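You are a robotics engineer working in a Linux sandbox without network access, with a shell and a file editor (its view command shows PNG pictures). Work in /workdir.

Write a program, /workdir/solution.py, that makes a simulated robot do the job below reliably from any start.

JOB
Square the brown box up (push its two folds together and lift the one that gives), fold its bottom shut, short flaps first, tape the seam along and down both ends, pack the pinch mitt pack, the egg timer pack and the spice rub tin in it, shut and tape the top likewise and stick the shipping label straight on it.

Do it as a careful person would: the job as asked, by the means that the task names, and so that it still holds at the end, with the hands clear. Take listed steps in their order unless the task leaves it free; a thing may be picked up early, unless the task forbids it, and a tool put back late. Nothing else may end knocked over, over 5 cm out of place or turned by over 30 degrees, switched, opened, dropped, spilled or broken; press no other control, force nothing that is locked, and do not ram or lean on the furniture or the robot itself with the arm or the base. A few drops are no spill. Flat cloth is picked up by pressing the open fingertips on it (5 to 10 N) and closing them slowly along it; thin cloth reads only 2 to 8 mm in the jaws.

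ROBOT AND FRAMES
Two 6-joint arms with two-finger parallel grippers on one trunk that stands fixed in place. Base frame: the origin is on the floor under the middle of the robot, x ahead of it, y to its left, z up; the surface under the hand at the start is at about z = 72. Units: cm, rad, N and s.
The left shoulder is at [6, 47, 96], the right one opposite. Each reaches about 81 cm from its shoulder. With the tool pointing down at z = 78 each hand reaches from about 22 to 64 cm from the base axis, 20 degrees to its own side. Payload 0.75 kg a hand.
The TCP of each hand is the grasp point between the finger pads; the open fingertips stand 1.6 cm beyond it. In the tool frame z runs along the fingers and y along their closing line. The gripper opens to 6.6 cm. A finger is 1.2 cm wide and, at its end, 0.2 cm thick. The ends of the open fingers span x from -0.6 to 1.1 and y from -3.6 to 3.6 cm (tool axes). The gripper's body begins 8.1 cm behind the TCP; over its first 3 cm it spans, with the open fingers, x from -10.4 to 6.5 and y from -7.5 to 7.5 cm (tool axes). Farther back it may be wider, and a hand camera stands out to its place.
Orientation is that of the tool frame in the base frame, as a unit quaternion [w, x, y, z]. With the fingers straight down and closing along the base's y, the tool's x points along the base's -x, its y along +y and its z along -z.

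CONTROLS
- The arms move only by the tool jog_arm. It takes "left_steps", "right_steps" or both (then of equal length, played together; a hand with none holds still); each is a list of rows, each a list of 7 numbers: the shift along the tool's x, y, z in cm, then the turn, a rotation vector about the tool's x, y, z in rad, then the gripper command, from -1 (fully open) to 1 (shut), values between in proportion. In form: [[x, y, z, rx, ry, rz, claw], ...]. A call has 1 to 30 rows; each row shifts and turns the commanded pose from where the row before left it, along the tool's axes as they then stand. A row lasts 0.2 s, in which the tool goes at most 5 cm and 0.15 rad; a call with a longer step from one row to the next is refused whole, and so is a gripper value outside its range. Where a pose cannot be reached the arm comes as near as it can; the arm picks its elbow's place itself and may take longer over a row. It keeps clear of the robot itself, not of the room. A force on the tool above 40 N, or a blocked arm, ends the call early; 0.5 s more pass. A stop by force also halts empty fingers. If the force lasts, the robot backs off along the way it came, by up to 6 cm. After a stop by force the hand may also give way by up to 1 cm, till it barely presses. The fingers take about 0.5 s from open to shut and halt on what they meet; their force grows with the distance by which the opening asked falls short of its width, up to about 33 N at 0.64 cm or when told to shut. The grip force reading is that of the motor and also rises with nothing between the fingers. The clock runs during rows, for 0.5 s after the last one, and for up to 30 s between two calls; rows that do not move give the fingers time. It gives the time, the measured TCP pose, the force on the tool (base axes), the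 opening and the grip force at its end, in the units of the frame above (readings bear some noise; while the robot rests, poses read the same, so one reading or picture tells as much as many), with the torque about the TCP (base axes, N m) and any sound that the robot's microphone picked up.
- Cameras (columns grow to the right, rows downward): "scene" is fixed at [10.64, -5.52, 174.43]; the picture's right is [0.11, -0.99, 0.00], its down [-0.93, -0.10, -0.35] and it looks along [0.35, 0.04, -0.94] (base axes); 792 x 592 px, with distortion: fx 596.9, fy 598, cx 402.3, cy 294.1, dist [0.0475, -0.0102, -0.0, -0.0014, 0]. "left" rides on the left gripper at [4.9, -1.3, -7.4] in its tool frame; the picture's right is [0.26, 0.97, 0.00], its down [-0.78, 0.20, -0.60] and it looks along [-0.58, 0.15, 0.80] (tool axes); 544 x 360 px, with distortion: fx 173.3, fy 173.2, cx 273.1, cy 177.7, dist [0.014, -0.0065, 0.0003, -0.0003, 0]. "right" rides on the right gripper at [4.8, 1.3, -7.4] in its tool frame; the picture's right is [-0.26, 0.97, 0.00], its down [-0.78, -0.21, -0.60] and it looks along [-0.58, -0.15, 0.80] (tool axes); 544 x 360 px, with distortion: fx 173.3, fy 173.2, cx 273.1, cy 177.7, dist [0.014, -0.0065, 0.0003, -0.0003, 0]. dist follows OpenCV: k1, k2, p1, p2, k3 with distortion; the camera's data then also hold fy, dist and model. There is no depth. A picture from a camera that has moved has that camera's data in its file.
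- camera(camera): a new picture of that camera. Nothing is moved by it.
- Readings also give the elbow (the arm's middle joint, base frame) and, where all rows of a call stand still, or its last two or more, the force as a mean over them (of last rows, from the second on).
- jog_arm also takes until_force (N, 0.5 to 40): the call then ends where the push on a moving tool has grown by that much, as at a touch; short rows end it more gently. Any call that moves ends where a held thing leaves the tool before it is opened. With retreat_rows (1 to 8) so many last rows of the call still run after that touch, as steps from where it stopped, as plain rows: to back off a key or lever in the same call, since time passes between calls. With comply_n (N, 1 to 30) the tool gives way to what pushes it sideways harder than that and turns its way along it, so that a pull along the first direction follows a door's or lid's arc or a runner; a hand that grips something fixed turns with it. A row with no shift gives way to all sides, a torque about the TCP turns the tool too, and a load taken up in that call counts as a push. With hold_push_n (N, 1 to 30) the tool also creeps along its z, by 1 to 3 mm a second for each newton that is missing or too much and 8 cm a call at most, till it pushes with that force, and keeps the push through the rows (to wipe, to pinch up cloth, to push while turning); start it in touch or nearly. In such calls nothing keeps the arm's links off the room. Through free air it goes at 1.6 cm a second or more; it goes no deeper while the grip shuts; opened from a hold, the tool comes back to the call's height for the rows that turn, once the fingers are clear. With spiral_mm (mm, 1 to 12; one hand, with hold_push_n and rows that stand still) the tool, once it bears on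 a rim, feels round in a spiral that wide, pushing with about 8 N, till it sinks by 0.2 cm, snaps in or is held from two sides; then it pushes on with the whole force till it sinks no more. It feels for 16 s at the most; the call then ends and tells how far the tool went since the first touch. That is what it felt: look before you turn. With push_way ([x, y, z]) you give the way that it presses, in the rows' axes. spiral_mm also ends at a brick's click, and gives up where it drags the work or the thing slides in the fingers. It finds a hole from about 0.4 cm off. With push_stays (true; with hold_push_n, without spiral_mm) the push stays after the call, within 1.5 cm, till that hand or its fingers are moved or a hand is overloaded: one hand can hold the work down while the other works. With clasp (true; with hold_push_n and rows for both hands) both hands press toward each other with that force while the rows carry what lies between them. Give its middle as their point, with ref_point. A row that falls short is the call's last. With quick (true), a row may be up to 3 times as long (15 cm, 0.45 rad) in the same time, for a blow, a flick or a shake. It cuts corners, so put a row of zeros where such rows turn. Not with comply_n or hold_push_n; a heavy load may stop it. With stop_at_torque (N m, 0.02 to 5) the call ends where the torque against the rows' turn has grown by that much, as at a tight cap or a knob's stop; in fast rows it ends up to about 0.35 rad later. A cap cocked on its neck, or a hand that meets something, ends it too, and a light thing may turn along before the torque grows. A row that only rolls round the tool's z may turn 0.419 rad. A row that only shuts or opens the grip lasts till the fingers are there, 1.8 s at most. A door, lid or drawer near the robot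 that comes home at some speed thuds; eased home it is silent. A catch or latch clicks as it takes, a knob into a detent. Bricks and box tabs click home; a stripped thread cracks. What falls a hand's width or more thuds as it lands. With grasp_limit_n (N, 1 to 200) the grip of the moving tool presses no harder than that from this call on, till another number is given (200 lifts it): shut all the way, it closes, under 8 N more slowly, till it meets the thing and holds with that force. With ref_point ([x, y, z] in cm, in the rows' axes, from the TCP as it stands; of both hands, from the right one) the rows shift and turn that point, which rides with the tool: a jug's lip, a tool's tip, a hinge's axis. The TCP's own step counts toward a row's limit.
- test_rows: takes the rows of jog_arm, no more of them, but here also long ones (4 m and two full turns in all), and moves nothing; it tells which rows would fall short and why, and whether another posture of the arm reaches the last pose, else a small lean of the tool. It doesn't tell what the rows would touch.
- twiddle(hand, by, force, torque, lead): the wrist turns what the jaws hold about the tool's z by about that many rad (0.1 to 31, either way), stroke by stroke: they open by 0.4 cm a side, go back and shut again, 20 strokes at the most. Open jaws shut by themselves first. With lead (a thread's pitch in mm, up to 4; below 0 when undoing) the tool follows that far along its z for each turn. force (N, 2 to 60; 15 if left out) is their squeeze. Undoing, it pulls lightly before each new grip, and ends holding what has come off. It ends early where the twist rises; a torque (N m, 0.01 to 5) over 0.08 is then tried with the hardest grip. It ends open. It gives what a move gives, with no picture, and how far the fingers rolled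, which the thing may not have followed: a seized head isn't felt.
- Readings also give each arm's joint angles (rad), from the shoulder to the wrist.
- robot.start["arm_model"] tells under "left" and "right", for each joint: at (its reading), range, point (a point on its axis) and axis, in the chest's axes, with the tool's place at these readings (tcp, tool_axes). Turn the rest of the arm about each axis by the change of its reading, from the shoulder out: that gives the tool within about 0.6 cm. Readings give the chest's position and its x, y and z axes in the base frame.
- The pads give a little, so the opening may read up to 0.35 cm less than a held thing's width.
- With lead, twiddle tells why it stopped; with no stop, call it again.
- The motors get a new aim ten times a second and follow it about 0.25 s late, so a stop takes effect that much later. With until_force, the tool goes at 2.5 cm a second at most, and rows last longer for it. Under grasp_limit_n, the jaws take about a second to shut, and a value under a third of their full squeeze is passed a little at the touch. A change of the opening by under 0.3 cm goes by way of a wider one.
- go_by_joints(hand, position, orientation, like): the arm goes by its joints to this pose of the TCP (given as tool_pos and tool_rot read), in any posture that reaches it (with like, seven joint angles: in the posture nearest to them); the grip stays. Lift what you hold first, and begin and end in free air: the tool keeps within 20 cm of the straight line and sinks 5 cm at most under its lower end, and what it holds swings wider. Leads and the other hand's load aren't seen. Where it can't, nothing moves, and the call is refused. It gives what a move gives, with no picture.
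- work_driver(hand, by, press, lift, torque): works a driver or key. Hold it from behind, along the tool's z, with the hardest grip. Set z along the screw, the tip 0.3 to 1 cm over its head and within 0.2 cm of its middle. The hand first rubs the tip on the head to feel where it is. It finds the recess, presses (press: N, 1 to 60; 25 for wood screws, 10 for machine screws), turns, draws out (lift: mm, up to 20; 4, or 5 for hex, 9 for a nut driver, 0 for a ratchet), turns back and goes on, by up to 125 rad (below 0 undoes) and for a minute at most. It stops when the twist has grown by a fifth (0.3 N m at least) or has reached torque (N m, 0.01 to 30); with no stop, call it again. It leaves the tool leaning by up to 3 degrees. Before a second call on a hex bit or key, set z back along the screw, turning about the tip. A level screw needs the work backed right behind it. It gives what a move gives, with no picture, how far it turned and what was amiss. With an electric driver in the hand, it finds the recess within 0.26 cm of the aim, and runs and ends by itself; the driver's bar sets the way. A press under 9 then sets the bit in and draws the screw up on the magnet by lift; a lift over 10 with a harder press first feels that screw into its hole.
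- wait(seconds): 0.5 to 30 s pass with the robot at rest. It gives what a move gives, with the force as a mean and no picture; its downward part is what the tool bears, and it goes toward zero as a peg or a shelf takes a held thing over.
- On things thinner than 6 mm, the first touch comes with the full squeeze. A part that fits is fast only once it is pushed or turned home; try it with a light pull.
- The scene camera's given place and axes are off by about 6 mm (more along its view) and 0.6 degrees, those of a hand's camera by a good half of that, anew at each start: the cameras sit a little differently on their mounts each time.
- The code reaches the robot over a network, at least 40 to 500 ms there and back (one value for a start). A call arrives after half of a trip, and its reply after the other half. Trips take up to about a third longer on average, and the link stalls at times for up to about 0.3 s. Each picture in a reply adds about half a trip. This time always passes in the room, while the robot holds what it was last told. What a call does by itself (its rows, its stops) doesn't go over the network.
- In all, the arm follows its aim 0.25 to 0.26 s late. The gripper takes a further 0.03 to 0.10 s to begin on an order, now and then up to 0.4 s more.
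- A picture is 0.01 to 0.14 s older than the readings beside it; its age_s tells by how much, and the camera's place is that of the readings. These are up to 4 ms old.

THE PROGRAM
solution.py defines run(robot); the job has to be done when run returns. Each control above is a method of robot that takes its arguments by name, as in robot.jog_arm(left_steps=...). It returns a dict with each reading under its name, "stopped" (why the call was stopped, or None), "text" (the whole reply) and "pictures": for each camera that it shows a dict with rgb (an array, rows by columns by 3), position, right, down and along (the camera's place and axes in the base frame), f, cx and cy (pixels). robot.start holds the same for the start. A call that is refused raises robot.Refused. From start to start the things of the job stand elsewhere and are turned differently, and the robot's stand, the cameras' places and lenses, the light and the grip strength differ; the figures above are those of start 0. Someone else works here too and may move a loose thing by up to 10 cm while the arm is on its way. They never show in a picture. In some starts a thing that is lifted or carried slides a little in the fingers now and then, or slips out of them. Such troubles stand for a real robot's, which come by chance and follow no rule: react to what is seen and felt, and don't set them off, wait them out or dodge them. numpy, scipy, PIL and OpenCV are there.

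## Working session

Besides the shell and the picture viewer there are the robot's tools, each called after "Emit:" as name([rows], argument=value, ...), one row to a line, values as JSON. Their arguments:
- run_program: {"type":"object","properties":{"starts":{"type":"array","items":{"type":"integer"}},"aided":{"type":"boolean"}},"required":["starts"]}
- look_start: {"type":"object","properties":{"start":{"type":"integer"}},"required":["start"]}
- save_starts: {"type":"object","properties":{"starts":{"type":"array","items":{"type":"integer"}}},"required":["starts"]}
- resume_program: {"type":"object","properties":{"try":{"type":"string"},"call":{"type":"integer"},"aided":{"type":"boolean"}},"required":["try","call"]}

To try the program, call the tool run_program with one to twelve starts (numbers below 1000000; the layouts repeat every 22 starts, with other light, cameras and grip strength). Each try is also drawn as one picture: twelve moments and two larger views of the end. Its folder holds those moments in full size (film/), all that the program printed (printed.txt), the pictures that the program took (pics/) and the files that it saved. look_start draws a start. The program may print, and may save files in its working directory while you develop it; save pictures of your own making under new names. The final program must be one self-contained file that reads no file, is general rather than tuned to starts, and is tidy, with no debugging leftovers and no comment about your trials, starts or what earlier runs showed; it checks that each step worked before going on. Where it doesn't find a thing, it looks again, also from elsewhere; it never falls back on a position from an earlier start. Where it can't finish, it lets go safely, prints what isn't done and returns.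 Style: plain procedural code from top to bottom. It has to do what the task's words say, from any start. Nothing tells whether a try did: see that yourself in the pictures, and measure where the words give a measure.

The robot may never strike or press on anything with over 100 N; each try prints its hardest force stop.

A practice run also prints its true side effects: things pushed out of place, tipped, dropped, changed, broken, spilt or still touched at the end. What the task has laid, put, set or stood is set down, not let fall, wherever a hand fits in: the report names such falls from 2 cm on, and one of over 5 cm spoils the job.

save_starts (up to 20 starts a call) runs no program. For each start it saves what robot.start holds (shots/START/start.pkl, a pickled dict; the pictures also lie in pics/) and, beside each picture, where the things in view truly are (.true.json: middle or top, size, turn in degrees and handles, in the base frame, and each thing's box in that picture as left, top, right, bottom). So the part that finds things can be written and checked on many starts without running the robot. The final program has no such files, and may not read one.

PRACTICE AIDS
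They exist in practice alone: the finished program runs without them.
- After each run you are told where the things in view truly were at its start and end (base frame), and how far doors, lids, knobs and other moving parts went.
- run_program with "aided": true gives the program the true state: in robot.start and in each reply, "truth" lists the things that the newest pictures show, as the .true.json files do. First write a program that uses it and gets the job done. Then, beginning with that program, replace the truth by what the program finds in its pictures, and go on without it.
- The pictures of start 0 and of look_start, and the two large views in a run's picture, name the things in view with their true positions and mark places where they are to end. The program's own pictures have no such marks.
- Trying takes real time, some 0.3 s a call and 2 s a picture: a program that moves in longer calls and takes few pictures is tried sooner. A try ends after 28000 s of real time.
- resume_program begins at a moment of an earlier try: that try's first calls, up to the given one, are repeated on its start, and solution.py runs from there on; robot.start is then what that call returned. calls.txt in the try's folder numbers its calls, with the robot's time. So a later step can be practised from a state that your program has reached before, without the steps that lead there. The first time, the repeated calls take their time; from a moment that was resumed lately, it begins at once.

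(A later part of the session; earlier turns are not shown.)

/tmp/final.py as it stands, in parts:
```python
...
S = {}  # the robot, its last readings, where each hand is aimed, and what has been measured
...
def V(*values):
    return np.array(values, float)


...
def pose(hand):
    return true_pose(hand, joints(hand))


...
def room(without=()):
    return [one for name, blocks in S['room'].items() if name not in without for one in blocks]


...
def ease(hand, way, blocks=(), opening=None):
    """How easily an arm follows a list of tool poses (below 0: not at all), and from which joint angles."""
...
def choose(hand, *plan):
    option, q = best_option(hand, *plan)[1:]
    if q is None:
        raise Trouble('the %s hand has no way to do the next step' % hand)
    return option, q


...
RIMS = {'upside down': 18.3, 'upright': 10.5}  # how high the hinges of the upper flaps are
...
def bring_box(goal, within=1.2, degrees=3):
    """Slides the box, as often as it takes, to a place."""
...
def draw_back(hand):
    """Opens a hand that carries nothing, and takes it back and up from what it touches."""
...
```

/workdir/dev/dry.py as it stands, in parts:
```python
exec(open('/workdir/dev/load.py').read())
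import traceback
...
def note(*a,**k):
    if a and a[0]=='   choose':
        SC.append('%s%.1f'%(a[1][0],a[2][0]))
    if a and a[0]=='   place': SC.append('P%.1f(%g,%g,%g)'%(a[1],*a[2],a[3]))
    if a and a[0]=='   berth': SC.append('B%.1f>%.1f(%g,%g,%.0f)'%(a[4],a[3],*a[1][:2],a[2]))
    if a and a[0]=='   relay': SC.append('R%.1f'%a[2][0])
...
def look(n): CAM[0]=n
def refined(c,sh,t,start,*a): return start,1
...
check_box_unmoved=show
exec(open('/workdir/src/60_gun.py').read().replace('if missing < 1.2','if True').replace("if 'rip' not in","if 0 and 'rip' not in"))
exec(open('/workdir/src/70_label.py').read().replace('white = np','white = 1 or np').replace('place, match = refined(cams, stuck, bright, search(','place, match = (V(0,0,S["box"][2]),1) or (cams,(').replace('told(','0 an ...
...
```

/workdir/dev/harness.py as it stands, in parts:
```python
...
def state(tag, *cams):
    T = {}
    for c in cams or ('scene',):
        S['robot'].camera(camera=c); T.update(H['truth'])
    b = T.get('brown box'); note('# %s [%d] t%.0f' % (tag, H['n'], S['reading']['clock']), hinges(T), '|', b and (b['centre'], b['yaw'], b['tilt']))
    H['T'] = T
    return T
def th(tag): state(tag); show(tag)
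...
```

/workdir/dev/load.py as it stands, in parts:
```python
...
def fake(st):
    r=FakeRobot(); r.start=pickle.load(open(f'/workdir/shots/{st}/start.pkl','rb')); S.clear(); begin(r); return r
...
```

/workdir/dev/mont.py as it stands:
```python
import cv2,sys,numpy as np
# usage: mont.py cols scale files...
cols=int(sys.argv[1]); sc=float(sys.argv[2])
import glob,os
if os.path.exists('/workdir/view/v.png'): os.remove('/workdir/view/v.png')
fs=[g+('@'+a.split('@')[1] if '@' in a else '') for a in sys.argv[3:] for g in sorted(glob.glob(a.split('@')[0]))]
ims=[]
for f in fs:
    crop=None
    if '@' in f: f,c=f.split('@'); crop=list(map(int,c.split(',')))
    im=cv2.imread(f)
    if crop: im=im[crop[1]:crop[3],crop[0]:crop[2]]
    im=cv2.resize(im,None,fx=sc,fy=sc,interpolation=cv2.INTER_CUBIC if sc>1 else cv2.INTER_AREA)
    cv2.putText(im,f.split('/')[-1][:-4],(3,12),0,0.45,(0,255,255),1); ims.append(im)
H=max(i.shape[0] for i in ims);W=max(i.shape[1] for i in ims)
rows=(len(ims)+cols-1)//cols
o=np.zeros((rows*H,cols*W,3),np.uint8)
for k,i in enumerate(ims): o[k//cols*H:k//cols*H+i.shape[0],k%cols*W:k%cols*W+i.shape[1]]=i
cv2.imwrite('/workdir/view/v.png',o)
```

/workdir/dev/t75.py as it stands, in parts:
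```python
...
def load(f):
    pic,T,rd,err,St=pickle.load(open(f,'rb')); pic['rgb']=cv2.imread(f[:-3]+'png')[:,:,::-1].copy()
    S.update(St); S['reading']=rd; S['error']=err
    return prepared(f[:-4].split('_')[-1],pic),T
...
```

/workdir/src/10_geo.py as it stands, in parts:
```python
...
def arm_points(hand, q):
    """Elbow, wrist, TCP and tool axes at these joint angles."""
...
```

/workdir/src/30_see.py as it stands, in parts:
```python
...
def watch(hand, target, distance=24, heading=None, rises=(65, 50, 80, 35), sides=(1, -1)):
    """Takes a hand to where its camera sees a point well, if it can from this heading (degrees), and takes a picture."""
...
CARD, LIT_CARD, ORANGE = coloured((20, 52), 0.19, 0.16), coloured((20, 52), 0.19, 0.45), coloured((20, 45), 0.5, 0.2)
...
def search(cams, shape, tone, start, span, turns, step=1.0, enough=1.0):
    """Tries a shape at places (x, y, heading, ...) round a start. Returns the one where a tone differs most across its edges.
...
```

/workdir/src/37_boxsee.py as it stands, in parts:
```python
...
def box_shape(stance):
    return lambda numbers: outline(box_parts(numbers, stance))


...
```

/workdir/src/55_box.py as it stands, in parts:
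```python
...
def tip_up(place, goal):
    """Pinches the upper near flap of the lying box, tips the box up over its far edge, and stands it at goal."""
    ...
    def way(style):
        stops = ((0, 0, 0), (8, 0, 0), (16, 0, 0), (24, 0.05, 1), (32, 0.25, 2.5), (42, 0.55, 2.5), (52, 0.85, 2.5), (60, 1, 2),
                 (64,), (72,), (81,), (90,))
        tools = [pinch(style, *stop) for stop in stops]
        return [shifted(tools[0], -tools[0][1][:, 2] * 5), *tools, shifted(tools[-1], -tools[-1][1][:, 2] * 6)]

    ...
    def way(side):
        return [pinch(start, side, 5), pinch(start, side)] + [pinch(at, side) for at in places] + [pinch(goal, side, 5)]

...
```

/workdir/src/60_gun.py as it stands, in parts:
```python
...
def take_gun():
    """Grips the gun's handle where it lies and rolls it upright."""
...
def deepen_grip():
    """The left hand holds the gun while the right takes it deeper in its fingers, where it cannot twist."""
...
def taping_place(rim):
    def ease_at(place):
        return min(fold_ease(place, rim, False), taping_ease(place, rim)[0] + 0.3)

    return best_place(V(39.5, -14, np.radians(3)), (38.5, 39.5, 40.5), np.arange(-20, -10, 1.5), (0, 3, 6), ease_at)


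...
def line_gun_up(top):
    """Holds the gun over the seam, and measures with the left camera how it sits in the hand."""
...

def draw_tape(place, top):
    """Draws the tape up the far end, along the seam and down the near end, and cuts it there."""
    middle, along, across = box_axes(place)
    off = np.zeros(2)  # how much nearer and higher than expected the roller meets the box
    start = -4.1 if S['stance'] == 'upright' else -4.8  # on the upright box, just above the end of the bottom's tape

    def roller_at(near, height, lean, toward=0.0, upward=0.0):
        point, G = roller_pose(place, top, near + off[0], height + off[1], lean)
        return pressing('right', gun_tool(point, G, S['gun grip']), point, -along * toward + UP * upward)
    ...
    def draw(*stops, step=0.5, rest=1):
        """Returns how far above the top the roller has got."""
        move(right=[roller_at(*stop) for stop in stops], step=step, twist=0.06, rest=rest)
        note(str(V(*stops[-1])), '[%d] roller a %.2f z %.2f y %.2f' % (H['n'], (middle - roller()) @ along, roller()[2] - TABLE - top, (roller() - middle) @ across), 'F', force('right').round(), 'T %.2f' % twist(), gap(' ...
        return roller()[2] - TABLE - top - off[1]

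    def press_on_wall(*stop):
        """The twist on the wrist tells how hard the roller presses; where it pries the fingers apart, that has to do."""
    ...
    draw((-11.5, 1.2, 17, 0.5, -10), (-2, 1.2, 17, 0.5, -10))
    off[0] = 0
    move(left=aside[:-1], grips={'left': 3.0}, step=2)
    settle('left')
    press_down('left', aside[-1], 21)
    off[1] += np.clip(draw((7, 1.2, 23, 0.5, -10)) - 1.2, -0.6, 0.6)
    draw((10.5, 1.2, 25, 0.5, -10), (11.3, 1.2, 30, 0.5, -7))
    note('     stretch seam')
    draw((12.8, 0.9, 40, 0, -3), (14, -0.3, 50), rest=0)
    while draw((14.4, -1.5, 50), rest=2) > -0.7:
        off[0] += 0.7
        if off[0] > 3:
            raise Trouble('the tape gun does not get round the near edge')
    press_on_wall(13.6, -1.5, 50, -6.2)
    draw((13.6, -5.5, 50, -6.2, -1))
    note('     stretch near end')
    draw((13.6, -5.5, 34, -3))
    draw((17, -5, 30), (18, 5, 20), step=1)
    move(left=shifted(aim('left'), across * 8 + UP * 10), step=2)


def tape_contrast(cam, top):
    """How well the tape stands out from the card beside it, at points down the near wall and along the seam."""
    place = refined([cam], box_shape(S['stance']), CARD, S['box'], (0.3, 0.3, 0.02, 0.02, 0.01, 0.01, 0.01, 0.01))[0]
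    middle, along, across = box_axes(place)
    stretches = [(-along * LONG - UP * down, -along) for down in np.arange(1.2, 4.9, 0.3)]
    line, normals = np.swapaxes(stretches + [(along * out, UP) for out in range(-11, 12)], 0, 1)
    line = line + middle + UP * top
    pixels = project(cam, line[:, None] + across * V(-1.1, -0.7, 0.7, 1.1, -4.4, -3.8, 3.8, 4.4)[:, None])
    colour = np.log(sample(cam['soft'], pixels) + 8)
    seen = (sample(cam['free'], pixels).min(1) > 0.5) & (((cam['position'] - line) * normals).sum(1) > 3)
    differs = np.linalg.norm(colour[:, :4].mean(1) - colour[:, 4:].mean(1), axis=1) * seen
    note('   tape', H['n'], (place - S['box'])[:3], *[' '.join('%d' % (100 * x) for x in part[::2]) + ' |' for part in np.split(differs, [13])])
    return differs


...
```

```bash
cd /workdir && cat > dev/t98.py <<'E'
import re,glob,sys
for d in sorted(f for r in sys.argv[1:] for f in glob.glob('runs/%s_start*/log.txt'%r)):
    t=open(d).read()
    for blk in re.split(r'(?m)^=== ',t):
        if 'stretch seam' not in blk or '# taped' not in blk: continue
        head=blk.split('\n')[0].split()
        part=blk.split('stretch seam')[1].split('# taped')[0]
        out=[];pend='';Ts=[]
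        for l in part.split('\n')[1:]:
            m=re.search(r'^\[.*roller a (\S+) z (\S+) y (\S+) F \[(.*?)\] T (\S+) (\S+)',l)
            if m:
                if l.startswith('[13.6') and ' 50.' in l: Ts.append((float(m[5]),float(m[6]),float(m[3])))
                if pend: out.append('%s@%.1f'%(pend,-float(m[2])))
                pend=''
            elif 'heard' in l: pend=''.join(x[0].upper() for x in re.findall('rip|snap',l))
        m=re.search(r'   tape \d+ \[.*?\] (.*?)\|',blk.split('# taped')[1])
        print(d.split('/')[1].replace('_start',':'),head[0],' '.join(out),'| T %.1f..%.1f gap %.2f y %.1f'%(min(x[0] for x in Ts),max(x[0] for x in Ts),Ts[-1][1],Ts[-1][2]),'|',m and m[1])
E
python3 dev/t98.py 095
```

```text
095:103 6 R@0.8 S@5.0 | T 0.8..1.0 gap 1.50 y -0.5 | 77 81 15 3 4 3 3 
095:103 6 R@1.3 R@3.1 S@5.2 | T 0.9..1.1 gap 1.59 y -0.4 | 76 77 74 73 74 72 78 
095:103 15 R@0.9 R@2.6 SR@3.9 R@5.0 S@4.6 | T 1.0..1.1 gap 1.60 y -0.3 | 60 59 62 62 54 52 51 
095:117 6 R@0.9 R@1.3 R@3.5 S@5.3 | T 1.0..1.3 gap 1.22 y -0.1 | 80 76 75 73 77 77 78 
095:117 15 R@1.1 R@1.7 R@3.8 SR@5.1 S@5.4 | T 1.0..1.1 gap 1.38 y 0.1 | 67 64 61 63 60 57 56 
095:119 6 R@1.7 R@2.5 R@4.1 S@5.9 | T 1.0..1.2 gap 1.51 y 0.1 | 86 78 74 73 69 70 70 
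095:119 15 R@1.5 R@2.1 R@4.2 SR@5.5 S@5.7 | T 1.2..1.4 gap 1.52 y 0.3 | 68 68 64 69 66 61 60 
095:120 6 R@1.2 R@1.4 R@3.3 S@5.2 | T 1.0..1.2 gap 1.51 y -0.2 | 75 74 73 72 76 76 77 
095:120 15 R@1.2 R@1.9 R@3.5 SR@4.8 S@5.3 | T 1.1..1.3 gap 1.60 y 0.0 | 60 59 57 58 56 55 54 
095:123 6 R@0.9 R@1.3 R@3.5 S@5.1 | T 0.9..1.1 gap 1.57 y -0.2 | 86 82 79 76 79 79 78 
095:123 15 R@1.1 R@1.5 R@3.5 SR@4.5 S@5.2 | T 0.9..1.1 gap 1.64 y -0.2 | 64 64 69 68 65 61 58 
095:124 6 R@1.0 R@1.5 R@3.7 S@5.4 | T 1.0..1.1 gap 1.35 y -0.2 | 74 68 65 59 59 58 57 
095:124 15 R@1.4 R@2.4 R@4.0 SR@5.3 S@5.7 | T 1.1..1.2 gap 1.35 y -0.3 | 51 49 51 50 49 49 50 
095:125 6 R@1.5 R@1.9 R@4.1 S@5.5 | T 1.0..1.2 gap 1.27 y -0.1 | 79 76 75 72 73 73 76 
095:125 15 R@1.7 R@2.2 R@4.5 SR@5.8 S@6.0 | T 1.0..1.1 gap 1.36 y -0.3 | 64 64 67 64 61 58 56 
095:127 6 R@0.9 R@1.8 R@3.9 S@5.2 | T 1.1..1.3 gap 1.35 y 0.2 | 84 79 76 78 77 75 77 
095:127 15 R@1.5 R@2.0 R@3.8 SR@5.2 S@5.7 | T 1.1..1.2 gap 1.47 y -0.4 | 72 70 67 65 61 57 55 
095:128 6 R@0.8 R@1.4 R@3.7 S@5.4 | T 1.0..1.2 gap 1.42 y 0.2 | 79 78 77 75 74 76 77 
095:128 15 R@1.0 R@1.6 R@3.6 SR@4.7 S@5.5 | T 1.2..1.4 gap 1.50 y -0.1 | 62 63 64 66 62 60 58 
095:131 6 R@0.5 R@1.5 R@3.4 S@5.0 | T 1.0..1.2 gap 1.47 y 0.1 | 84 84 83 77 78 78 80 
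095:131 15 R@1.0 R@1.5 R@3.6 SR@5.1 S@5.2 | T 1.1..1.2 gap 1.46 y 0.0 | 70 70 69 70 68 65 61 
095:90 6 R@0.8 R@1.5 R@3.3 S@5.0 | T 1.0..1.2 gap 1.46 y -0.1 | 66 61 57 55 53 49 45 
095:90 15 R@1.4 S@6.0 | T 0.8..1.2 gap 1.45 y -0.2 | 39 51 13 1 0 0 24 
095:90 15 R@1.1 R@1.7 R@3.5 SR@4.7 S@5.2 | T 1.0..1.2 gap 1.49 y 0.1 | 37 38 37 38 37 40 40 
```

```bash
cd /workdir && for x in "095 90 15" "095 103 6" "092 90 15" "095 119 6"; do set -- $x; echo "--- $x"; dev/L $1 $2 $3 $3 120 | awk '/stretch seam/{c++} c==1' | sed '/# taped/,$d' | head -19 | tail -17 | cut -c1-110; done
```

```text
--- 095 90 15
[14.4 -1.5 50 ] [626] roller a 14.41 z -2.38 y -0.07 F [2 2 3] T 0.26 1.37 [0 -1.04]
 call 627 ['heard: rip']
[13.6 -1.5 50 -6.2] [627] roller a 12.20 z -1.39 y -0.29 F [-8 -6 0] T 0.85 1.39 [0 -1.04]
 missing 2.4
[13.6 -1.5 50 -6.2] [628] roller a 11.76 z -1.66 y -0.09 F [-11 -6 2] T 0.97 1.41 [-0.93 -1.04]
 missing 1.6
[13.6 -1.5 50 -6.2] [629] roller a 11.72 z -2.00 y 0.04 F [-13 -6 3] T 1.22 1.45 [-1.56 -1.04]
 missing 0.1
[13.6 -1.9 50 -6.2 -1 ] [630] roller a 11.67 z -2.62 y -0.10 F [-9 -6 4] T 1.17 1.45 [-1.56 -1.04]
[13.6 -2.3 50 -6.2 -1 ] [631] roller a 11.68 z -3.10 y -0.05 F [-11 -4 4] T 1.15 1.45 [-1.56 -1.04]
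[13.6 -2.7 50 -6.2 -1 ] [632] roller a 11.66 z -3.54 y -0.11 F [-8 -5 5] T 1.11 1.45 [-1.56 -1.04]
[13.6 -3.1 50 -6.2 -1 ] [633] roller a 11.64 z -3.80 y -0.06 F [-7 -4 5] T 1.14 1.45 [-1.56 -1.04]
[13.6 -3.5 50 -6.2 -1 ] [634] roller a 11.67 z -4.31 y -0.16 F [-9 -5 5] T 1.12 1.45 [-1.56 -1.04]
[13.6 -3.9 50 -6.2 -1 ] [635] roller a 11.68 z -4.66 y -0.16 F [-8 -6 7] T 1.20 1.45 [-1.56 -1.04]
[13.6 -4.3 50 -6.2 -1 ] [636] roller a 11.64 z -5.04 y -0.26 F [-7 -5 6] T 1.14 1.45 [-1.56 -1.04]
[13.6 -4.7 50 -6.2 -1 ] [637] roller a 11.64 z -5.50 y -0.25 F [-8 -4 6] T 1.16 1.45 [-1.56 -1.04]
[13.6 -5.1 50 -6.2 -1 ] [638] roller a 11.63 z -5.83 y -0.29 F [-6 -4 6] T 1.19 1.45 [-1.56 -1.04]
--- 095 103 6
[14.4 -1.5 50 ] [266] roller a 14.48 z -1.29 y -0.07 F [1 0 3] T 0.28 1.31 [0 -0.14]
 call 267 ['heard: rip']
[13.6 -1.5 50 -6.2] [267] roller a 12.78 z -0.79 y -0.17 F [-11 -8 -2] T 0.98 1.49 [0 -0.14]
 missing 1.5
[13.6 -1.9 50 -6.2 -1 ] [268] roller a 12.80 z -1.35 y -0.29 F [-4 1 5] T 0.76 1.49 [0 -0.14]
[13.6 -2.3 50 -6.2 -1 ] [269] roller a 12.76 z -1.83 y -0.33 F [-3 0 4] T 0.84 1.49 [0 -0.14]
[13.6 -2.7 50 -6.2 -1 ] [270] roller a 12.76 z -2.24 y -0.34 F [-3 1 4] T 0.79 1.49 [0 -0.14]
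[13.6 -3.1 50 -6.2 -1 ] [271] roller a 12.77 z -2.62 y -0.35 F [-3 0 4] T 0.85 1.49 [0 -0.14]
[13.6 -3.5 50 -6.2 -1 ] [272] roller a 12.78 z -2.94 y -0.40 F [-2 1 4] T 0.80 1.49 [0 -0.14]
[13.6 -3.9 50 -6.2 -1 ] [273] roller a 12.78 z -3.51 y -0.45 F [-2 -0 4] T 0.88 1.49 [0 -0.14]
[13.6 -4.3 50 -6.2 -1 ] [274] roller a 12.76 z -3.86 y -0.42 F [-1 1 4] T 0.94 1.5 [0 -0.14]
[13.6 -4.7 50 -6.2 -1 ] [275] roller a 12.73 z -4.31 y -0.46 F [-2 -0 5] T 0.89 1.5 [0 -0.14]
[13.6 -5.1 50 -6.2 -1 ] [276] roller a 12.77 z -4.73 y -0.52 F [-1 -0 5] T 0.96 1.5 [0 -0.14]
[13.6 -5.5 50 -6.2 -1 ] [277] roller a 12.77 z -5.07 y -0.49 F [-1 -0 4] T 0.92 1.5 [0 -0.14]
 stretch near end
 call 278 ['heard: snap']
[13.6 -5.5 34 -3 ] [278] roller a 12.94 z -5.02 y -0.11 F [-3 -0 -13] T 0.53 1.49 [0 -0.14]
--- 092 90 15
 stretch seam
[14 -0.3 50 ] [649] roller a 14.14 z -0.87 y 0.04 F [2 2 -0] T 0.32 1.4 [0 -0.49]
[14.4 -1.5 50 ] [650] roller a 14.50 z -2.00 y -0.02 F [2 2 2] T 0.30 1.4 [0 -0.49]
 call 651 ['heard: rip']
[13.6 -1.5 50 -6.2] [651] roller a 12.35 z -1.12 y -0.43 F [-9 -5 2] T 0.94 1.41 [0 -0.49]
 missing 1.9
[13.6 -1.5 50 -6.2] [652] roller a 12.13 z -1.35 y -0.09 F [-10 -6 1] T 1.06 1.4 [-0.75 -0.49]
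 missing 1.2
 call 653 ['heard: rip']
[13.6 -5.5 50 -6.2 -1 ] [653] roller a 12.11 z -5.66 y -0.26 F [-7 -5 6] T 1.03 1.4 [-0.75 -0.49]
 stretch near end
 call 654 ['heard: snap']
[13.6 -5.5 34 -3 ] [654] roller a 12.53 z -5.60 y 0.39 F [-8 -2 -7] T 0.64 1.4 [-0.75 -0.49]
[18 5 20] [655] roller a 17.04 z 4.44 y -0.24 F [-1 0 -5] T 0.18 1.36 [-0.75 -0.49]
--- 095 119 6
[14.4 -1.5 50 ] [266] roller a 14.42 z -2.36 y 0.14 F [1 -1 3] T 0.34 1.46 [0 -0.5]
 call 267 ['heard: rip']
[13.6 -1.5 50 -6.2] [267] roller a 13.16 z -1.66 y 0.38 F [-11 -8 -1] T 1.23 1.5 [0 -0.5]
 missing 0.6
 call 268 ['heard: rip']
[13.6 -1.9 50 -6.2 -1 ] [268] roller a 13.19 z -2.49 y 0.07 F [-4 -1 4] T 1.03 1.51 [0 -0.5]
[13.6 -2.3 50 -6.2 -1 ] [269] roller a 13.19 z -2.92 y 0.03 F [-6 -1 4] T 1.12 1.51 [0 -0.5]
[13.6 -2.7 50 -6.2 -1 ] [270] roller a 13.17 z -3.46 y 0.02 F [-4 -1 4] T 1.17 1.51 [0 -0.5]
[13.6 -3.1 50 -6.2 -1 ] [271] roller a 13.18 z -3.72 y 0.02 F [-4 -1 4] T 1.16 1.51 [0 -0.5]
 call 272 ['heard: rip']
[13.6 -3.5 50 -6.2 -1 ] [272] roller a 13.16 z -4.08 y 0.04 F [-4 1 4] T 1.20 1.51 [0 -0.5]
[13.6 -3.9 50 -6.2 -1 ] [273] roller a 13.15 z -4.49 y 0.06 F [-4 -0 5] T 1.13 1.51 [0 -0.5]
[13.6 -4.3 50 -6.2 -1 ] [274] roller a 13.17 z -4.93 y 0.08 F [-5 -1 4] T 1.14 1.51 [0 -0.5]
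[13.6 -4.7 50 -6.2 -1 ] [275] roller a 13.17 z -5.33 y 0.04 F [-4 -1 4] T 1.12 1.51 [0 -0.5]
[13.6 -5.1 50 -6.2 -1 ] [276] roller a 13.19 z -5.70 y 0.04 F [-4 1 5] T 1.14 1.51 [0 -0.5]
[13.6 -5.5 50 -6.2 -1 ] [277] roller a 13.17 z -6.18 y 0.08 F [-4 -0 4] T 1.14 1.51 [0 -0.5]
 stretch near end
```

```bash
cd /workdir && python3 dev/near.py 092 095 | sed -E 's/FAR.*\| lat/lat/' | paste - - - | cut -c1-170; dev/L 095 90 15 15 140 | sed '/stretch seam/q' | tail -26
```

```text
092:100 6 lat -0.7 slid 0.0 turn 0.3 eu -0.2	092:100 15 lat -0.3 slid 0.1 turn 0.2 eu -0.3	092:101 6 lat -0.7 slid -0.3 turn 0.3 eu 0.2
092:101 15 lat 0.1 slid -0.2 turn -0.4 eu 0.1	092:102 6 lat -1.1 slid 0.1 turn 0.1 eu 0.2	092:102 6 lat -2.0 slid -0.0 turn -0.2 eu 0.3
092:102 15 lat -0.9 slid 0.1 turn -0.1 eu 0.2	092:103 6 lat -1.8 slid 0.8 turn 1.0 eu -0.2	092:105 6 lat -0.2 slid 0.1 turn -0.3 eu -0.4
092:105 15 lat 0.5 slid 0.1 turn 0.4 eu -0.3	092:108 6 lat 0.1 slid -0.4 turn 0.7 eu 0.2	092:108 15 lat -0.1 slid -0.2 turn 0.4 eu -0.2
092:109 6 lat 0.7 slid 0.3 turn 1.1 eu 0.4	092:109 15 lat 0.1 slid 0.4 turn 0.4 eu 0.1	092:90 6 lat -0.5 slid 0.5 turn 0.4 eu -0.3
092:90 15 lat 0.2 slid 0.5 turn -0.3 eu 0.5	092:91 6 lat -0.6 slid -0.6 turn 0.3 eu 0.3	092:91 15 lat -0.8 slid -0.5 turn 0.2 eu 0.3
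092:92 6 lat -0.1 slid 0.3 turn 0.1 eu 0.0	092:92 15 lat 0.3 slid 0.4 turn -0.4 eu -0.1	092:93 6 lat -0.9 slid -0.2 turn 1.1 eu 0.1
092:93 15 lat 0.0 slid -0.1 turn -0.0 eu 0.1	095:103 6 lat -1.2 slid 0.9 turn 0.3 eu -0.3	095:103 6 lat -1.2 slid 0.7 turn 0.3 eu -0.2
095:103 15 lat -0.5 slid 0.9 turn 0.4 eu -0.7	095:117 6 lat 0.3 slid -0.4 turn 1.3 eu 0.2	095:117 15 lat 0.2 slid -0.3 turn 0.5 eu 0.0
095:119 6 lat 0.9 slid -0.2 turn 0.3 eu 0.1	095:119 15 lat 0.5 slid -0.1 turn -0.1 eu 0.1	095:120 6 lat 0.4 slid -0.4 turn 0.5 eu 0.3
095:120 15 lat 0.0 slid -0.2 turn 0.7 eu -0.0	095:123 6 lat -0.5 slid -0.1 turn 1.6 eu 0.1	095:123 15 lat 0.2 slid -0.1 turn 0.7 eu -0.0
095:124 6 lat -1.2 slid -0.0 turn -0.1 eu 0.2	095:124 15 lat -0.2 slid 0.0 turn 0.5 eu 0.1	095:125 6 lat 0.1 slid 0.1 turn -0.1 eu 0.2
095:125 15 lat 0.0 slid 0.1 turn 0.5 eu 0.2	095:127 6 lat -0.3 slid -0.3 turn 0.5 eu 0.2	095:127 15 lat -0.4 slid -0.3 turn -0.4 eu 0.2
095:128 6 lat 0.1 slid -0.1 turn 0.9 eu 0.2	095:128 15 lat 0.1 slid -0.1 turn -0.1 eu 0.5	095:131 6 lat -0.1 slid -0.2 turn 0.7 eu -0.7
095:131 15 lat -0.4 slid -0.2 turn 0.3 eu -0.8	095:90 6 lat 0.5 slid 0.5 turn 0.1 eu -0.1	095:90 15 lat 0.2 slid 0.5 turn -0.1 eu 0.8
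095:90 15 lat 0.2 slid 0.4 turn -0.2 eu 0.2		
in [593] r tip [35.74 -4.63 119.3 ] lag [-0.04 -0.13 -0.18] [0 -0 0] F [-0 0 4] gap 3.6
deep [596] l tip [34.83 0.45 125.56] lag [0.14 0.05 -0.12] [0 0 -0] F [11 -11 4] gap 4.96
deep [596] r tip [35.7 -4.52 118.73] lag [-0.09 -0.02 -0.73] [-0 1 0] F [1 -1 1] gap 1.37
 gun slip [0.77 0.03 0.37] [0.25 -1.5 1.42] 0.52 ERR [0.85 -0.23 -0.04]
[-15.7 1 17 ] [605] roller a -15.85 z 1.40 y 0.27 F [2 1 1] T 0.16 1.37 [0 0]
 choose left (np.float64(0.99), (33, 90, 30))
 unmoved box 0.65 0.6 [0 -1.2 0.1]
 press left 0.41 [-4 16 27]
[-15.7 -4.1 17 ] [614] roller a -15.94 z -3.72 y 0.24 F [2 1 0] T 0.16 1.37 [0 0]
 call 616 ['heard: rip']
[-13.6 -4.1 17 6.2] [616] roller a -13.22 z -4.27 y 0.01 F [24 5 -5] T -1.18 1.57 [0 0]
 missing -0.3
 call 617 ['heard: rip']
[-13.6 -0.8 17 6.2 2 ] [617] roller a -12.27 z -0.16 y 0.88 F [7 0 -0] T -0.67 1.48 [0 0]
 stretch far end
[-11.5 0.96 17 0.5 ] [618] roller a -10.94 z 0.59 y 0.16 F [18 7 -3] T 0.22 1.38 [0 0]
 call 619 ['heard: rip']
[-11.5 1.2 17 0.5 -10 ] [619] roller a -10.41 z 0.08 y -0.08 F [-0 -0 4] T -0.08 1.38 [0 0]
 call 620 ['heard: rip, rip']
[-2 1.2 17 0.5 -10 ] [620] roller a -1.71 z 0.10 y 0.08 F [11 4 1] T -0.20 1.38 [0 -1.12]
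 press left 0.31 [-9 11 27]
 call 623 ['heard: rip, rip, rip']
[7 1.2 23 0.5 -10 ] [623] roller a 7.63 z 0.16 y 0.06 F [9 4 2] T -0.33 1.39 [0 -1.12]
 call 624 ['heard: rip']
[11.3 1.2 30 0.5 -7 ] [624] roller a 13.29 z -1.11 y -0.34 F [8 8 -4] T 0.21 1.37 [0 -1.04]
 stretch seam
```

```bash
cd /workdir && cat > dev/e62.py <<'E'
N = dict(lean=50, first=-1.5, more=0.0, F=6.2)
_s = open('/workdir/src/60_gun.py').read()
_s = _s[_s.index('def draw_tape'):_s.index('def tape_contrast')]
_a, _b = _s.index("    draw((12.8, 0.9, 40"), _s.index("    draw((13.6, -5.5, 34")
exec(_s[:_a] + '''    L = N['lean']
    draw((12.8, 0.9, min(L, 40), 0, -3), (14, -0.3, L), rest=0)
    draw((14.4, N['first'], L), rest=2)
    press_on_wall(13.6, N['first'], L, -N['F'])
    off[0] -= N['more']
    draw((13.6, N['first'], L, -N['F']), rest=3)
    for z in np.arange(N['first'] - 0.5, -5.6, -0.5):
        draw((13.6, round(z, 1), L, -N['F'], -1), rest=0)
        if abs(z + 3) < 0.2:
            state('near'); G = pose('right')[1] @ S['gun grip'][1].T
            note('LEAN hand %.1f' % np.degrees(np.arccos(-G[2, 0])), {k: v for k, v in H['truth'].get('red tape gun', {}).items() if k in ('yaw', 'tilt', 'centre', 'axes')})
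''' + _s[_b:])
def tape_seam():
    top = RIMS[S['stance']] + 0.12
    bring_box(taping_place(RIMS[S['stance']]), 2.5, 6)
    take_gun()
    deepen_grip()
    for change in (dict(lean=40), dict(lean=44), dict(lean=47), dict(first=-0.5, more=1.0), dict(more=1.5), dict(lean=56), dict(lean=56, F=4.5), dict(F=4.5)):
        N.update(dict(lean=50, first=-1.5, more=0.0, F=6.2), **change)
        note('TRIAL', change)
        find_box_left()
        line_gun_up(top)
        try: draw_tape(S['box'][:3], top)
        except Trouble as e:
            note('failed', e); draw_back('right'); draw_back('left')
        th('taped')
def find_box_left():
    cams = [watch('left', V(*S['box'][:2], 88), 24), look('scene')]
    S['box'] = refined(cams, box_shape(S['stance']), CARD, S['box'], (1, 1, 0.05, 0.02, 0.01, 0.01, 0.01, 0.01))[0]
    note('box', S['box'][:3])
STEPS = STEPS[:6] + (('tape', tape_seam),)
E
cat src/37_boxsee.py | sed -n 1,77p
```

```text
# ---------------------------------------------------------------- finding the opened box
# Its numbers: its place, its skew, and how far the two short and the two long flaps of its open end are folded.

LONG, WIDE, HIGH, FLAP = 12.4, 8.4, 5.05, 8.2  # half the outer length, width and wall height; a flap's length
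WALLS = prism(V((12, -8.4, 0), (12.4, -8, 0), (12.4, 8, 0), (12, 8.4, 0), (-12, 8.4, 0), (-12.4, 8, 0), (-12.4, -8, 0),
                (-12, -8.4, 0)), -HIGH, HIGH, 0.9)
SHORT_FLAP, LONG_FLAP = (prism(rectangle(0, 0.4, -half, half), 0, 8.1, 0.9) for half in (7.7, 11.7))
HINGES = ((SHORT_FLAP, np.pi, 12, 4.68), (SHORT_FLAP, 0, 12, 4.68), (LONG_FLAP, np.pi / 2, 8, HIGH), (LONG_FLAP, -np.pi / 2, 8, HIGH))
# How the box is turned, how high its middle is, and how far the flaps of its other end are folded.
STANCES = {'on its side': (turn((1, 0, 0), 90), WIDE, 0), 'upside down': (np.eye(3), HIGH + 8.1, 0),
           'on its end': (turn((0, 1, 0), -90), LONG, 90), 'upright': (np.eye(3), HIGH + 0.4, 90)}


def box_axes(place):
    """The box's middle on the table, its long axis and its cross axis."""
    along = rz(place[2])[:, 0]
    return V(place[0], place[1], TABLE), along, np.cross(UP, along)


def box_parts(numbers, stance):
    """The walls and the flaps as placed solids."""
    turned, height, shut = STANCES[stance]
    skew = V((1, np.sin(numbers[3]), 0), (0, np.cos(numbers[3]), 0), (0, 0, 1))
    R, at = rz(numbers[2]) @ turned @ skew, V(numbers[0], numbers[1], TABLE + height)
    if stance == 'on its side':
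        at += R[:, 1] * 8 - UP * 8
    parts = [(WALLS, R, at)]
    for end, angles in ((R, numbers[4:8]), (R * V(1, 1, -1), np.radians([shut] * 4))):
        for (flap, heading, out, up), angle in zip(HINGES, angles):
            parts.append((flap, end @ rz(heading) @ ry(-angle), at + end @ rz(heading) @ V(out, 0, up)))
    return parts


def box_shape(stance):
    return lambda numbers: outline(box_parts(numbers, stance))


def box_numbers(place, short=0, long=0, skew=0):
    return np.r_[place[:3], np.radians([skew, short, short, long, long])]


def note_box(numbers, stance):
    S['box'], S['stance'] = numbers, stance
    R, at = standing(numbers)
    points = (outline(box_parts(numbers, stance))[0] - at) @ R
    S['room']['box'] = [block(at + R @ (points.min(0) + points.max(0)) / 2, np.ptp(points, axis=0), R)]


def fit_box(cams, numbers, stance, most=24):
    shape = box_shape(stance)
    numbers = search(cams, shape, CARD, numbers, 12, turns(most, 4), 1.2)
    numbers, match = refined(cams, shape, CARD, numbers, (1, 1, 0.1, 0.06, 0.1, 0.1, 0.1, 0.1))
    return match * (0.5 + 0.5 * contrast(cams, shape(numbers), CARD, 1)), numbers, stance


def find_box(*guesses):
    """Looks at the box with all cameras and notes it. Tells which of the guesses (numbers, stance) is right.

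    The first guess is the one expected; another has to fit clearly better.
    """
    note_box(*guesses[0])
    for distance, heading, most in ((27, 105, 24), (33, 130, 48)):
        middle = S['room']['box'][0][0]
        cams = [watch(hand, middle, distance, -heading * SIDE[hand]) for hand in HANDS] + [look('scene')]
        fits = [fit_box(cams, *guess, most) for guess in guesses]
        best = int(np.argmax([fit[0] - 0.05 * (i > 0) for i, fit in enumerate(fits)]))
        told('box', fits[best][1], *[fit[0] for fit in fits])
        if fits[best][0] > 0.5:
            note_box(*fits[best][1:])
            return best
    raise Trouble('the box is not to be seen as it should stand')


def check_box_unmoved():
    check_unmoved('box', box_shape(S['stance']), CARD, S['box'])
```

```bash
cd /workdir && sed -n 1,165p src/55_box.py; grep -n "def allowed" -A14 src/10_geo.py
```

```text
# ---------------------------------------------------------------- turning the box and creasing its flaps

RIMS = {'upside down': 18.3, 'upright': 10.5}  # how high the hinges of the upper flaps are
CROSSWISE = V(0, 0, -np.pi / 2)


def footprint(place, near=LONG, far=LONG, half=WIDE):
    """Points round the foot of the box, and a little way up its walls."""
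    R, at = standing(place)
    ring = edge_points(ring_edges(rectangle(-near, far, -half, half)), 2)[0]
    ring = np.vstack([ring, rectangle(-near, far, -half, half)]) @ R.T + at
    return np.vstack([ring + UP * z for z in (0.4, 6)])


def best_place(wanted, xs, ys, headings, ease_at, margin=2.0):
    """The place nearest to a wanted one where the box stands free and the arms work with ease, or else the best."""
    places = [V(x, y, np.radians(heading)) for x in xs for y in ys for heading in headings]
    around, best = room(['table', 'box']), (0, None)
    for place in sorted(places, key=lambda place: np.linalg.norm((place - wanted) * V(1, 1, 25))):
        free = clearance(footprint(place), around) / margin
        if free > best[0] + 0.03:
            best = max(best, (min(free, ease_at(place)), place), key=lambda entry: entry[0])
        if best[0] > 0.8:
            break
    if best[1] is None:
        raise Trouble('there is no room for the box')
    note('   place', round(best[0], 2), best[1][:2], np.degrees(best[1][2]).round())
    return best[1]


def wall_grasp(hand, style, point, heading, swing, out):
    """An open hand with one fingertip so far out from a point and the other, which keeps the wall square, a little more."""
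    lean, offset, side = style
    along = rz(heading)[:, 0]
    outward = along * SIDE[hand]
    radial = UP * cosd(swing + offset) + np.cross(UP, along) * sind(swing + offset)
    spread = np.cross(radial, along)
    R = turn(np.cross(spread, outward), 3) @ frame(-outward * cosd(lean) - radial * sind(lean), side * SIDE[hand] * spread)
    return at_tip(point + outward * out, R, -3.4 * side * SIDE[hand])


def clasp_plan(hand, stops):
    """The arguments of choose for one hand's way through stops, the arguments of wall_grasp."""
    styles = [(lean, offset, side) for lean in (40, 48, 32, 24) for offset in (0, -12, 12) for side in (1, -1)]
    return hand, lambda style: [wall_grasp(hand, style, *stop) for stop in stops], styles, ['box'], 6.6


def clasp_along(stops, legs):
    """Clasps the box by its long walls with both open hands and takes it through stops.

    Each leg tells up to which stop a move goes, and at what pace.
    """
    ways, first = {}, 2
    for hand in HANDS:
        plan = clasp_plan(hand, stops)
        style, q = choose(*plan)
        travel(hand, q, 6.6)
        ways[hand] = plan[1](style)
    check_box_unmoved()
    move(**both(lambda hand: ways[hand][1]), step=1.5)
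    settle(*HANDS)
    for last, step in legs:
        move(**both(lambda hand: ways[hand][first:last + 1]), step=step, twist=0.1)
        th('clasp %d' % last)
        first = last + 1


def turning_stops(place, goal, start, end, near, low=0.0):
    """The stops that clasp the box, let it swing near end up as it rises, and set it down at goal.

    start and end tell how far it reaches below its middle before and after; the fingertips are so much
    nearer and lower than the middle, so that it hangs straight under them.
    """
    def stop(angle, lift, out):
        at = place + (goal - place) * angle / 90 + CROSSWISE
        middle, _, across = box_axes(at)
        height = (start - low) * cosd(angle) + (end + near) * sind(angle)
        point = middle - across * np.interp(angle, (0, 90), (near, low)) + UP * (height + lift)
        return point, at[2], angle - 45, WIDE + 0.4 + out

    top = np.hypot(start - low, end + near) - end - near + 1.5
    stops = [stop(0, 0, 4.5), stop(0, 0, 2), stop(0, 0, -1.3)] + [stop(angle, 1.5, -1.3) for angle in range(10, 61, 10)]
    return stops + [stop(75, top + 0.3, -1.3), stop(90, top, -1.3), stop(90, -0.2, -1.3), stop(90, -0.2, 2.5)]


def shove_box(goal):
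    """Slides the box to a place between both hands."""
    def stop(place, out):
        return box_axes(place)[0] + UP * (RIMS[S['stance']] - 3.5), place[2] - np.pi / 2, 0, WIDE + 0.4 + out

    stops = [stop(S['box'], out) for out in (4.5, 2, -1.5)] + [stop(goal, -1.5), stop(goal, 2.5)]
    clasp_along(stops, ((2, 0.6), (3, 0.8), (4, 0.6)))


def tip_up(place, goal):
    """Pinches the upper near flap of the lying box, tips the box up over its far edge, and stands it at goal."""
    ends = [np.r_[(box_axes(at)[0] + box_axes(at)[2] * far)[:2], at[2]] for at, far in ((place, HIGH + FLAP), (goal, -WIDE))]

    def pinch(style, angle, share=1, lift=0):
        pitch, swing, side = style
        R, edge = standing(ends[0] + (ends[1] - ends[0]) * share, lift)
        point = edge + R @ turn((1, 0, 0), -angle) @ V(0, 2 - 2 * (HIGH + FLAP), 2 * WIDE - 0.2)
        return at_tip(point, R @ turn((1, 0, 0), -max(angle, pitch)) @ frame(V(-sind(swing), cosd(swing), 0), UP * side))

    def way(style):
        stops = ((0, 0, 0), (8, 0, 0), (16, 0, 0), (24, 0.05, 1), (32, 0.25, 2.5), (42, 0.55, 2.5), (52, 0.85, 2.5), (60, 1, 2),
                 (64,), (72,), (81,), (90,))
        tools = [pinch(style, *stop) for stop in stops]
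        return [shifted(tools[0], -tools[0][1][:, 2] * 5), *tools, shifted(tools[-1], -tools[-1][1][:, 2] * 6)]

    styles = [(pitch, swing, side) for pitch in (15, 22, 30) for swing in (30, 15, 38, 0) for side in (1, -1)]
    style, q = choose('right', way, styles, ['box'], 4.0)
    tools = way(style)
    park('left')
    travel('right', q, 4.0)
    check_box_unmoved()
    settle('right')
    move(right=tools[1], step=1)
    set_grip('right', 1.7)
    move(right=tools[2:4], step=1)
    set_grip('right', 0)
    th('pinched')
    check_grip('right', 'flap', 0.1, 1.5)
    move(right=tools[4:9], step=1.2, twist=0.08)
    th('tip 60')
    move(right=tools[9:-1], step=0.8, twist=0.08)
    th('tip 90')
    set_grip('right', 4.0)
    move(right=tools[-1], step=1.5)


def turn_box(goal, stance, action):
    """Turns the box a quarter over into a stance, unless an earlier go has done so."""
    before, after = (S['box'], S['stance']), (box_numbers(goal), stance)
    if S['goes'] and find_box(before, after):
        return
    action(S['box'][:3], goal)
    if find_box(after, before):
        raise Trouble('the box did not turn over')


def stand_upside_down():
    turn_box(short_flap_place(RIMS['upside down']), 'upside down', tip_up)


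def quarter_turn(stance, x, *measures):
    """Turns the box over its far edge between both hands, and stands it about so far ahead."""
    def ease_at(goal):
        stops = turning_stops(S['box'][:3], goal, *measures)
        return 0.3 + min(best_option(*clasp_plan(hand, stops))[0] for hand in HANDS)

    def swing(place, goal):
        clasp_along(turning_stops(place, goal, *measures), ((2, 0.6), (5, 1), (8, 1), (10, 1), (11, 0.6), (12, 0.6)))

    turn_box(best_place(V(x, max(S['box'][1], -15), 0), (x, x - 1.5), range(-20, -10), (0, 6), ease_at), stance, swing)


def stand_on_end():
    quarter_turn('on its end', 40, HIGH + FLAP + 0.1, LONG, 8, 1.35)


def stand_upright():
    quarter_turn('upright', 37, LONG, HIGH + 0.4, 3.5)
134:def allowed(q, margin=0.0):
135-    return q is not None and bool((q > Q_LOW + margin).all() and (q < Q_HIGH - margin).all())
136-
137-
138-def true_pose(hand, q, error=None):
139-    """Where the tool really is at these joint readings. The error: joint offsets, shift, turn, camera mount."""
140-    error = S['error'][hand] if error is None else error
141-    p, R = forward(hand, q + error[:6])
142-    return p + error[6:9], rot(error[9:12]) @ R
143-
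144-
145-def joints_for(hand, tool, near=None):
146-    """The joint readings that really put the tool at a pose: those next to near, or else all allowed ones."""
147-    error = S['error'][hand]
148-    p, R = tool[0] - error[6:9], rot(-error[9:12]) @ tool[1]
```

```bash
cd /workdir && cat > dev/t99.py <<'E'
exec(open('/workdir/dev/load.py').read())
n,d,back=pickle.load(open('runs/095_start130/cp_3.pkl','rb'))
fake(0); S.update(d)
print(S['box'])
goal=V(36.5,-20,np.radians(-82)); place=S['box'][:3]
src=open('src/55_box.py').read(); s=src[src.index('def tip_up'):src.index("    style, q = choose('right', way, styles, ['box'], 4.0)")]+"    return way, styles\n"
exec(s); way,styles=tip_up(place,goal)
for st in styles:
    sc,q=ease('right',way(st),room(['box']),4.0)
    if q is not None:
        e,w,p,R=arm_points('right',q)
        print(st,round(sc,2),q,'elbow',e.round(),'wrist',w.round(),'tcp',p.round())
E
python3 dev/t99.py; sed -n 95,133p src/10_geo.py | head -5; grep -n "CRANK\|Q_LOW" src/10_geo.py | head -4; grep -h "robot's body" runs/0[789]*/log.txt | wc -l; grep -l "robot's body" runs/0[789]*/log.txt
```

```text
[ 36.97 -26.05  -1.18  -0.06   0.24   0.    -0.12   0.06]
(22, 38, 1) 0.0 [-0.6  -0.01  2.99  1.43  1.28 -1.21] elbow [ 11. -50. 126.] wrist [ 15. -53.  96.] tcp [ 24. -36.  90.]
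(30, 38, 1) 0.18 [-0.5  -0.22  2.96  1.38  1.21 -0.85] elbow [  5. -47. 127.] wrist [ 16. -52.  99.] tcp [ 24. -36.  91.]
(30, 38, -1) 0.09 [-0.5  -0.25  2.97 -1.77 -1.24 -0.83] elbow [  5. -46. 127.] wrist [ 15. -52.  99.] tcp [ 24. -35.  92.]


def arm_points(hand, q):
    """Elbow, wrist, TCP and tool axes at these joint angles."""
    s = SIDE[hand]
87:UPPER, FORE, HAND, CRANK = 30.59, 30.0, 19.97, 0.1974
88:Q_LOW = V(-3.0, -1.75, 0.15, -3.0, -1.78, -3.0)
101:    elbow = shoulder(hand) + waist @ ry(q[1] + CRANK)[:, 2] * UPPER
125:    return [V(s * heading, lean - a - CRANK, a + b + CRANK, s * wrap(u + flip), sign * bend, s * wrap(v + flip))
8
runs/095_start130/log.txt
```

```bash
cd /workdir && ls runs/095_start130/film | head -14; python3 dev/mont.py 2 0.8 runs/095_start130/0176_scene.png runs/095_start130/0159_scene.png runs/095_start130/016[0-1]_scene.png; ls runs/095_start130/01[5-7]*.png
```

```text
00_0s.png
01_36s.png
02_57s.png
03_81s.png
04_112s.png
05_146s.png
06_173s.png
07_227s.png
08_291s.png
09_361s.png
10_399s.png
11_439s.png
runs/095_start130/0152_scene.png
runs/095_start130/0156_left.png
runs/095_start130/0159_right.png
runs/095_start130/0160_scene.png
runs/095_start130/0172_left.png
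runs/095_start130/0175_right.png
runs/095_start130/0176_scene.png
```

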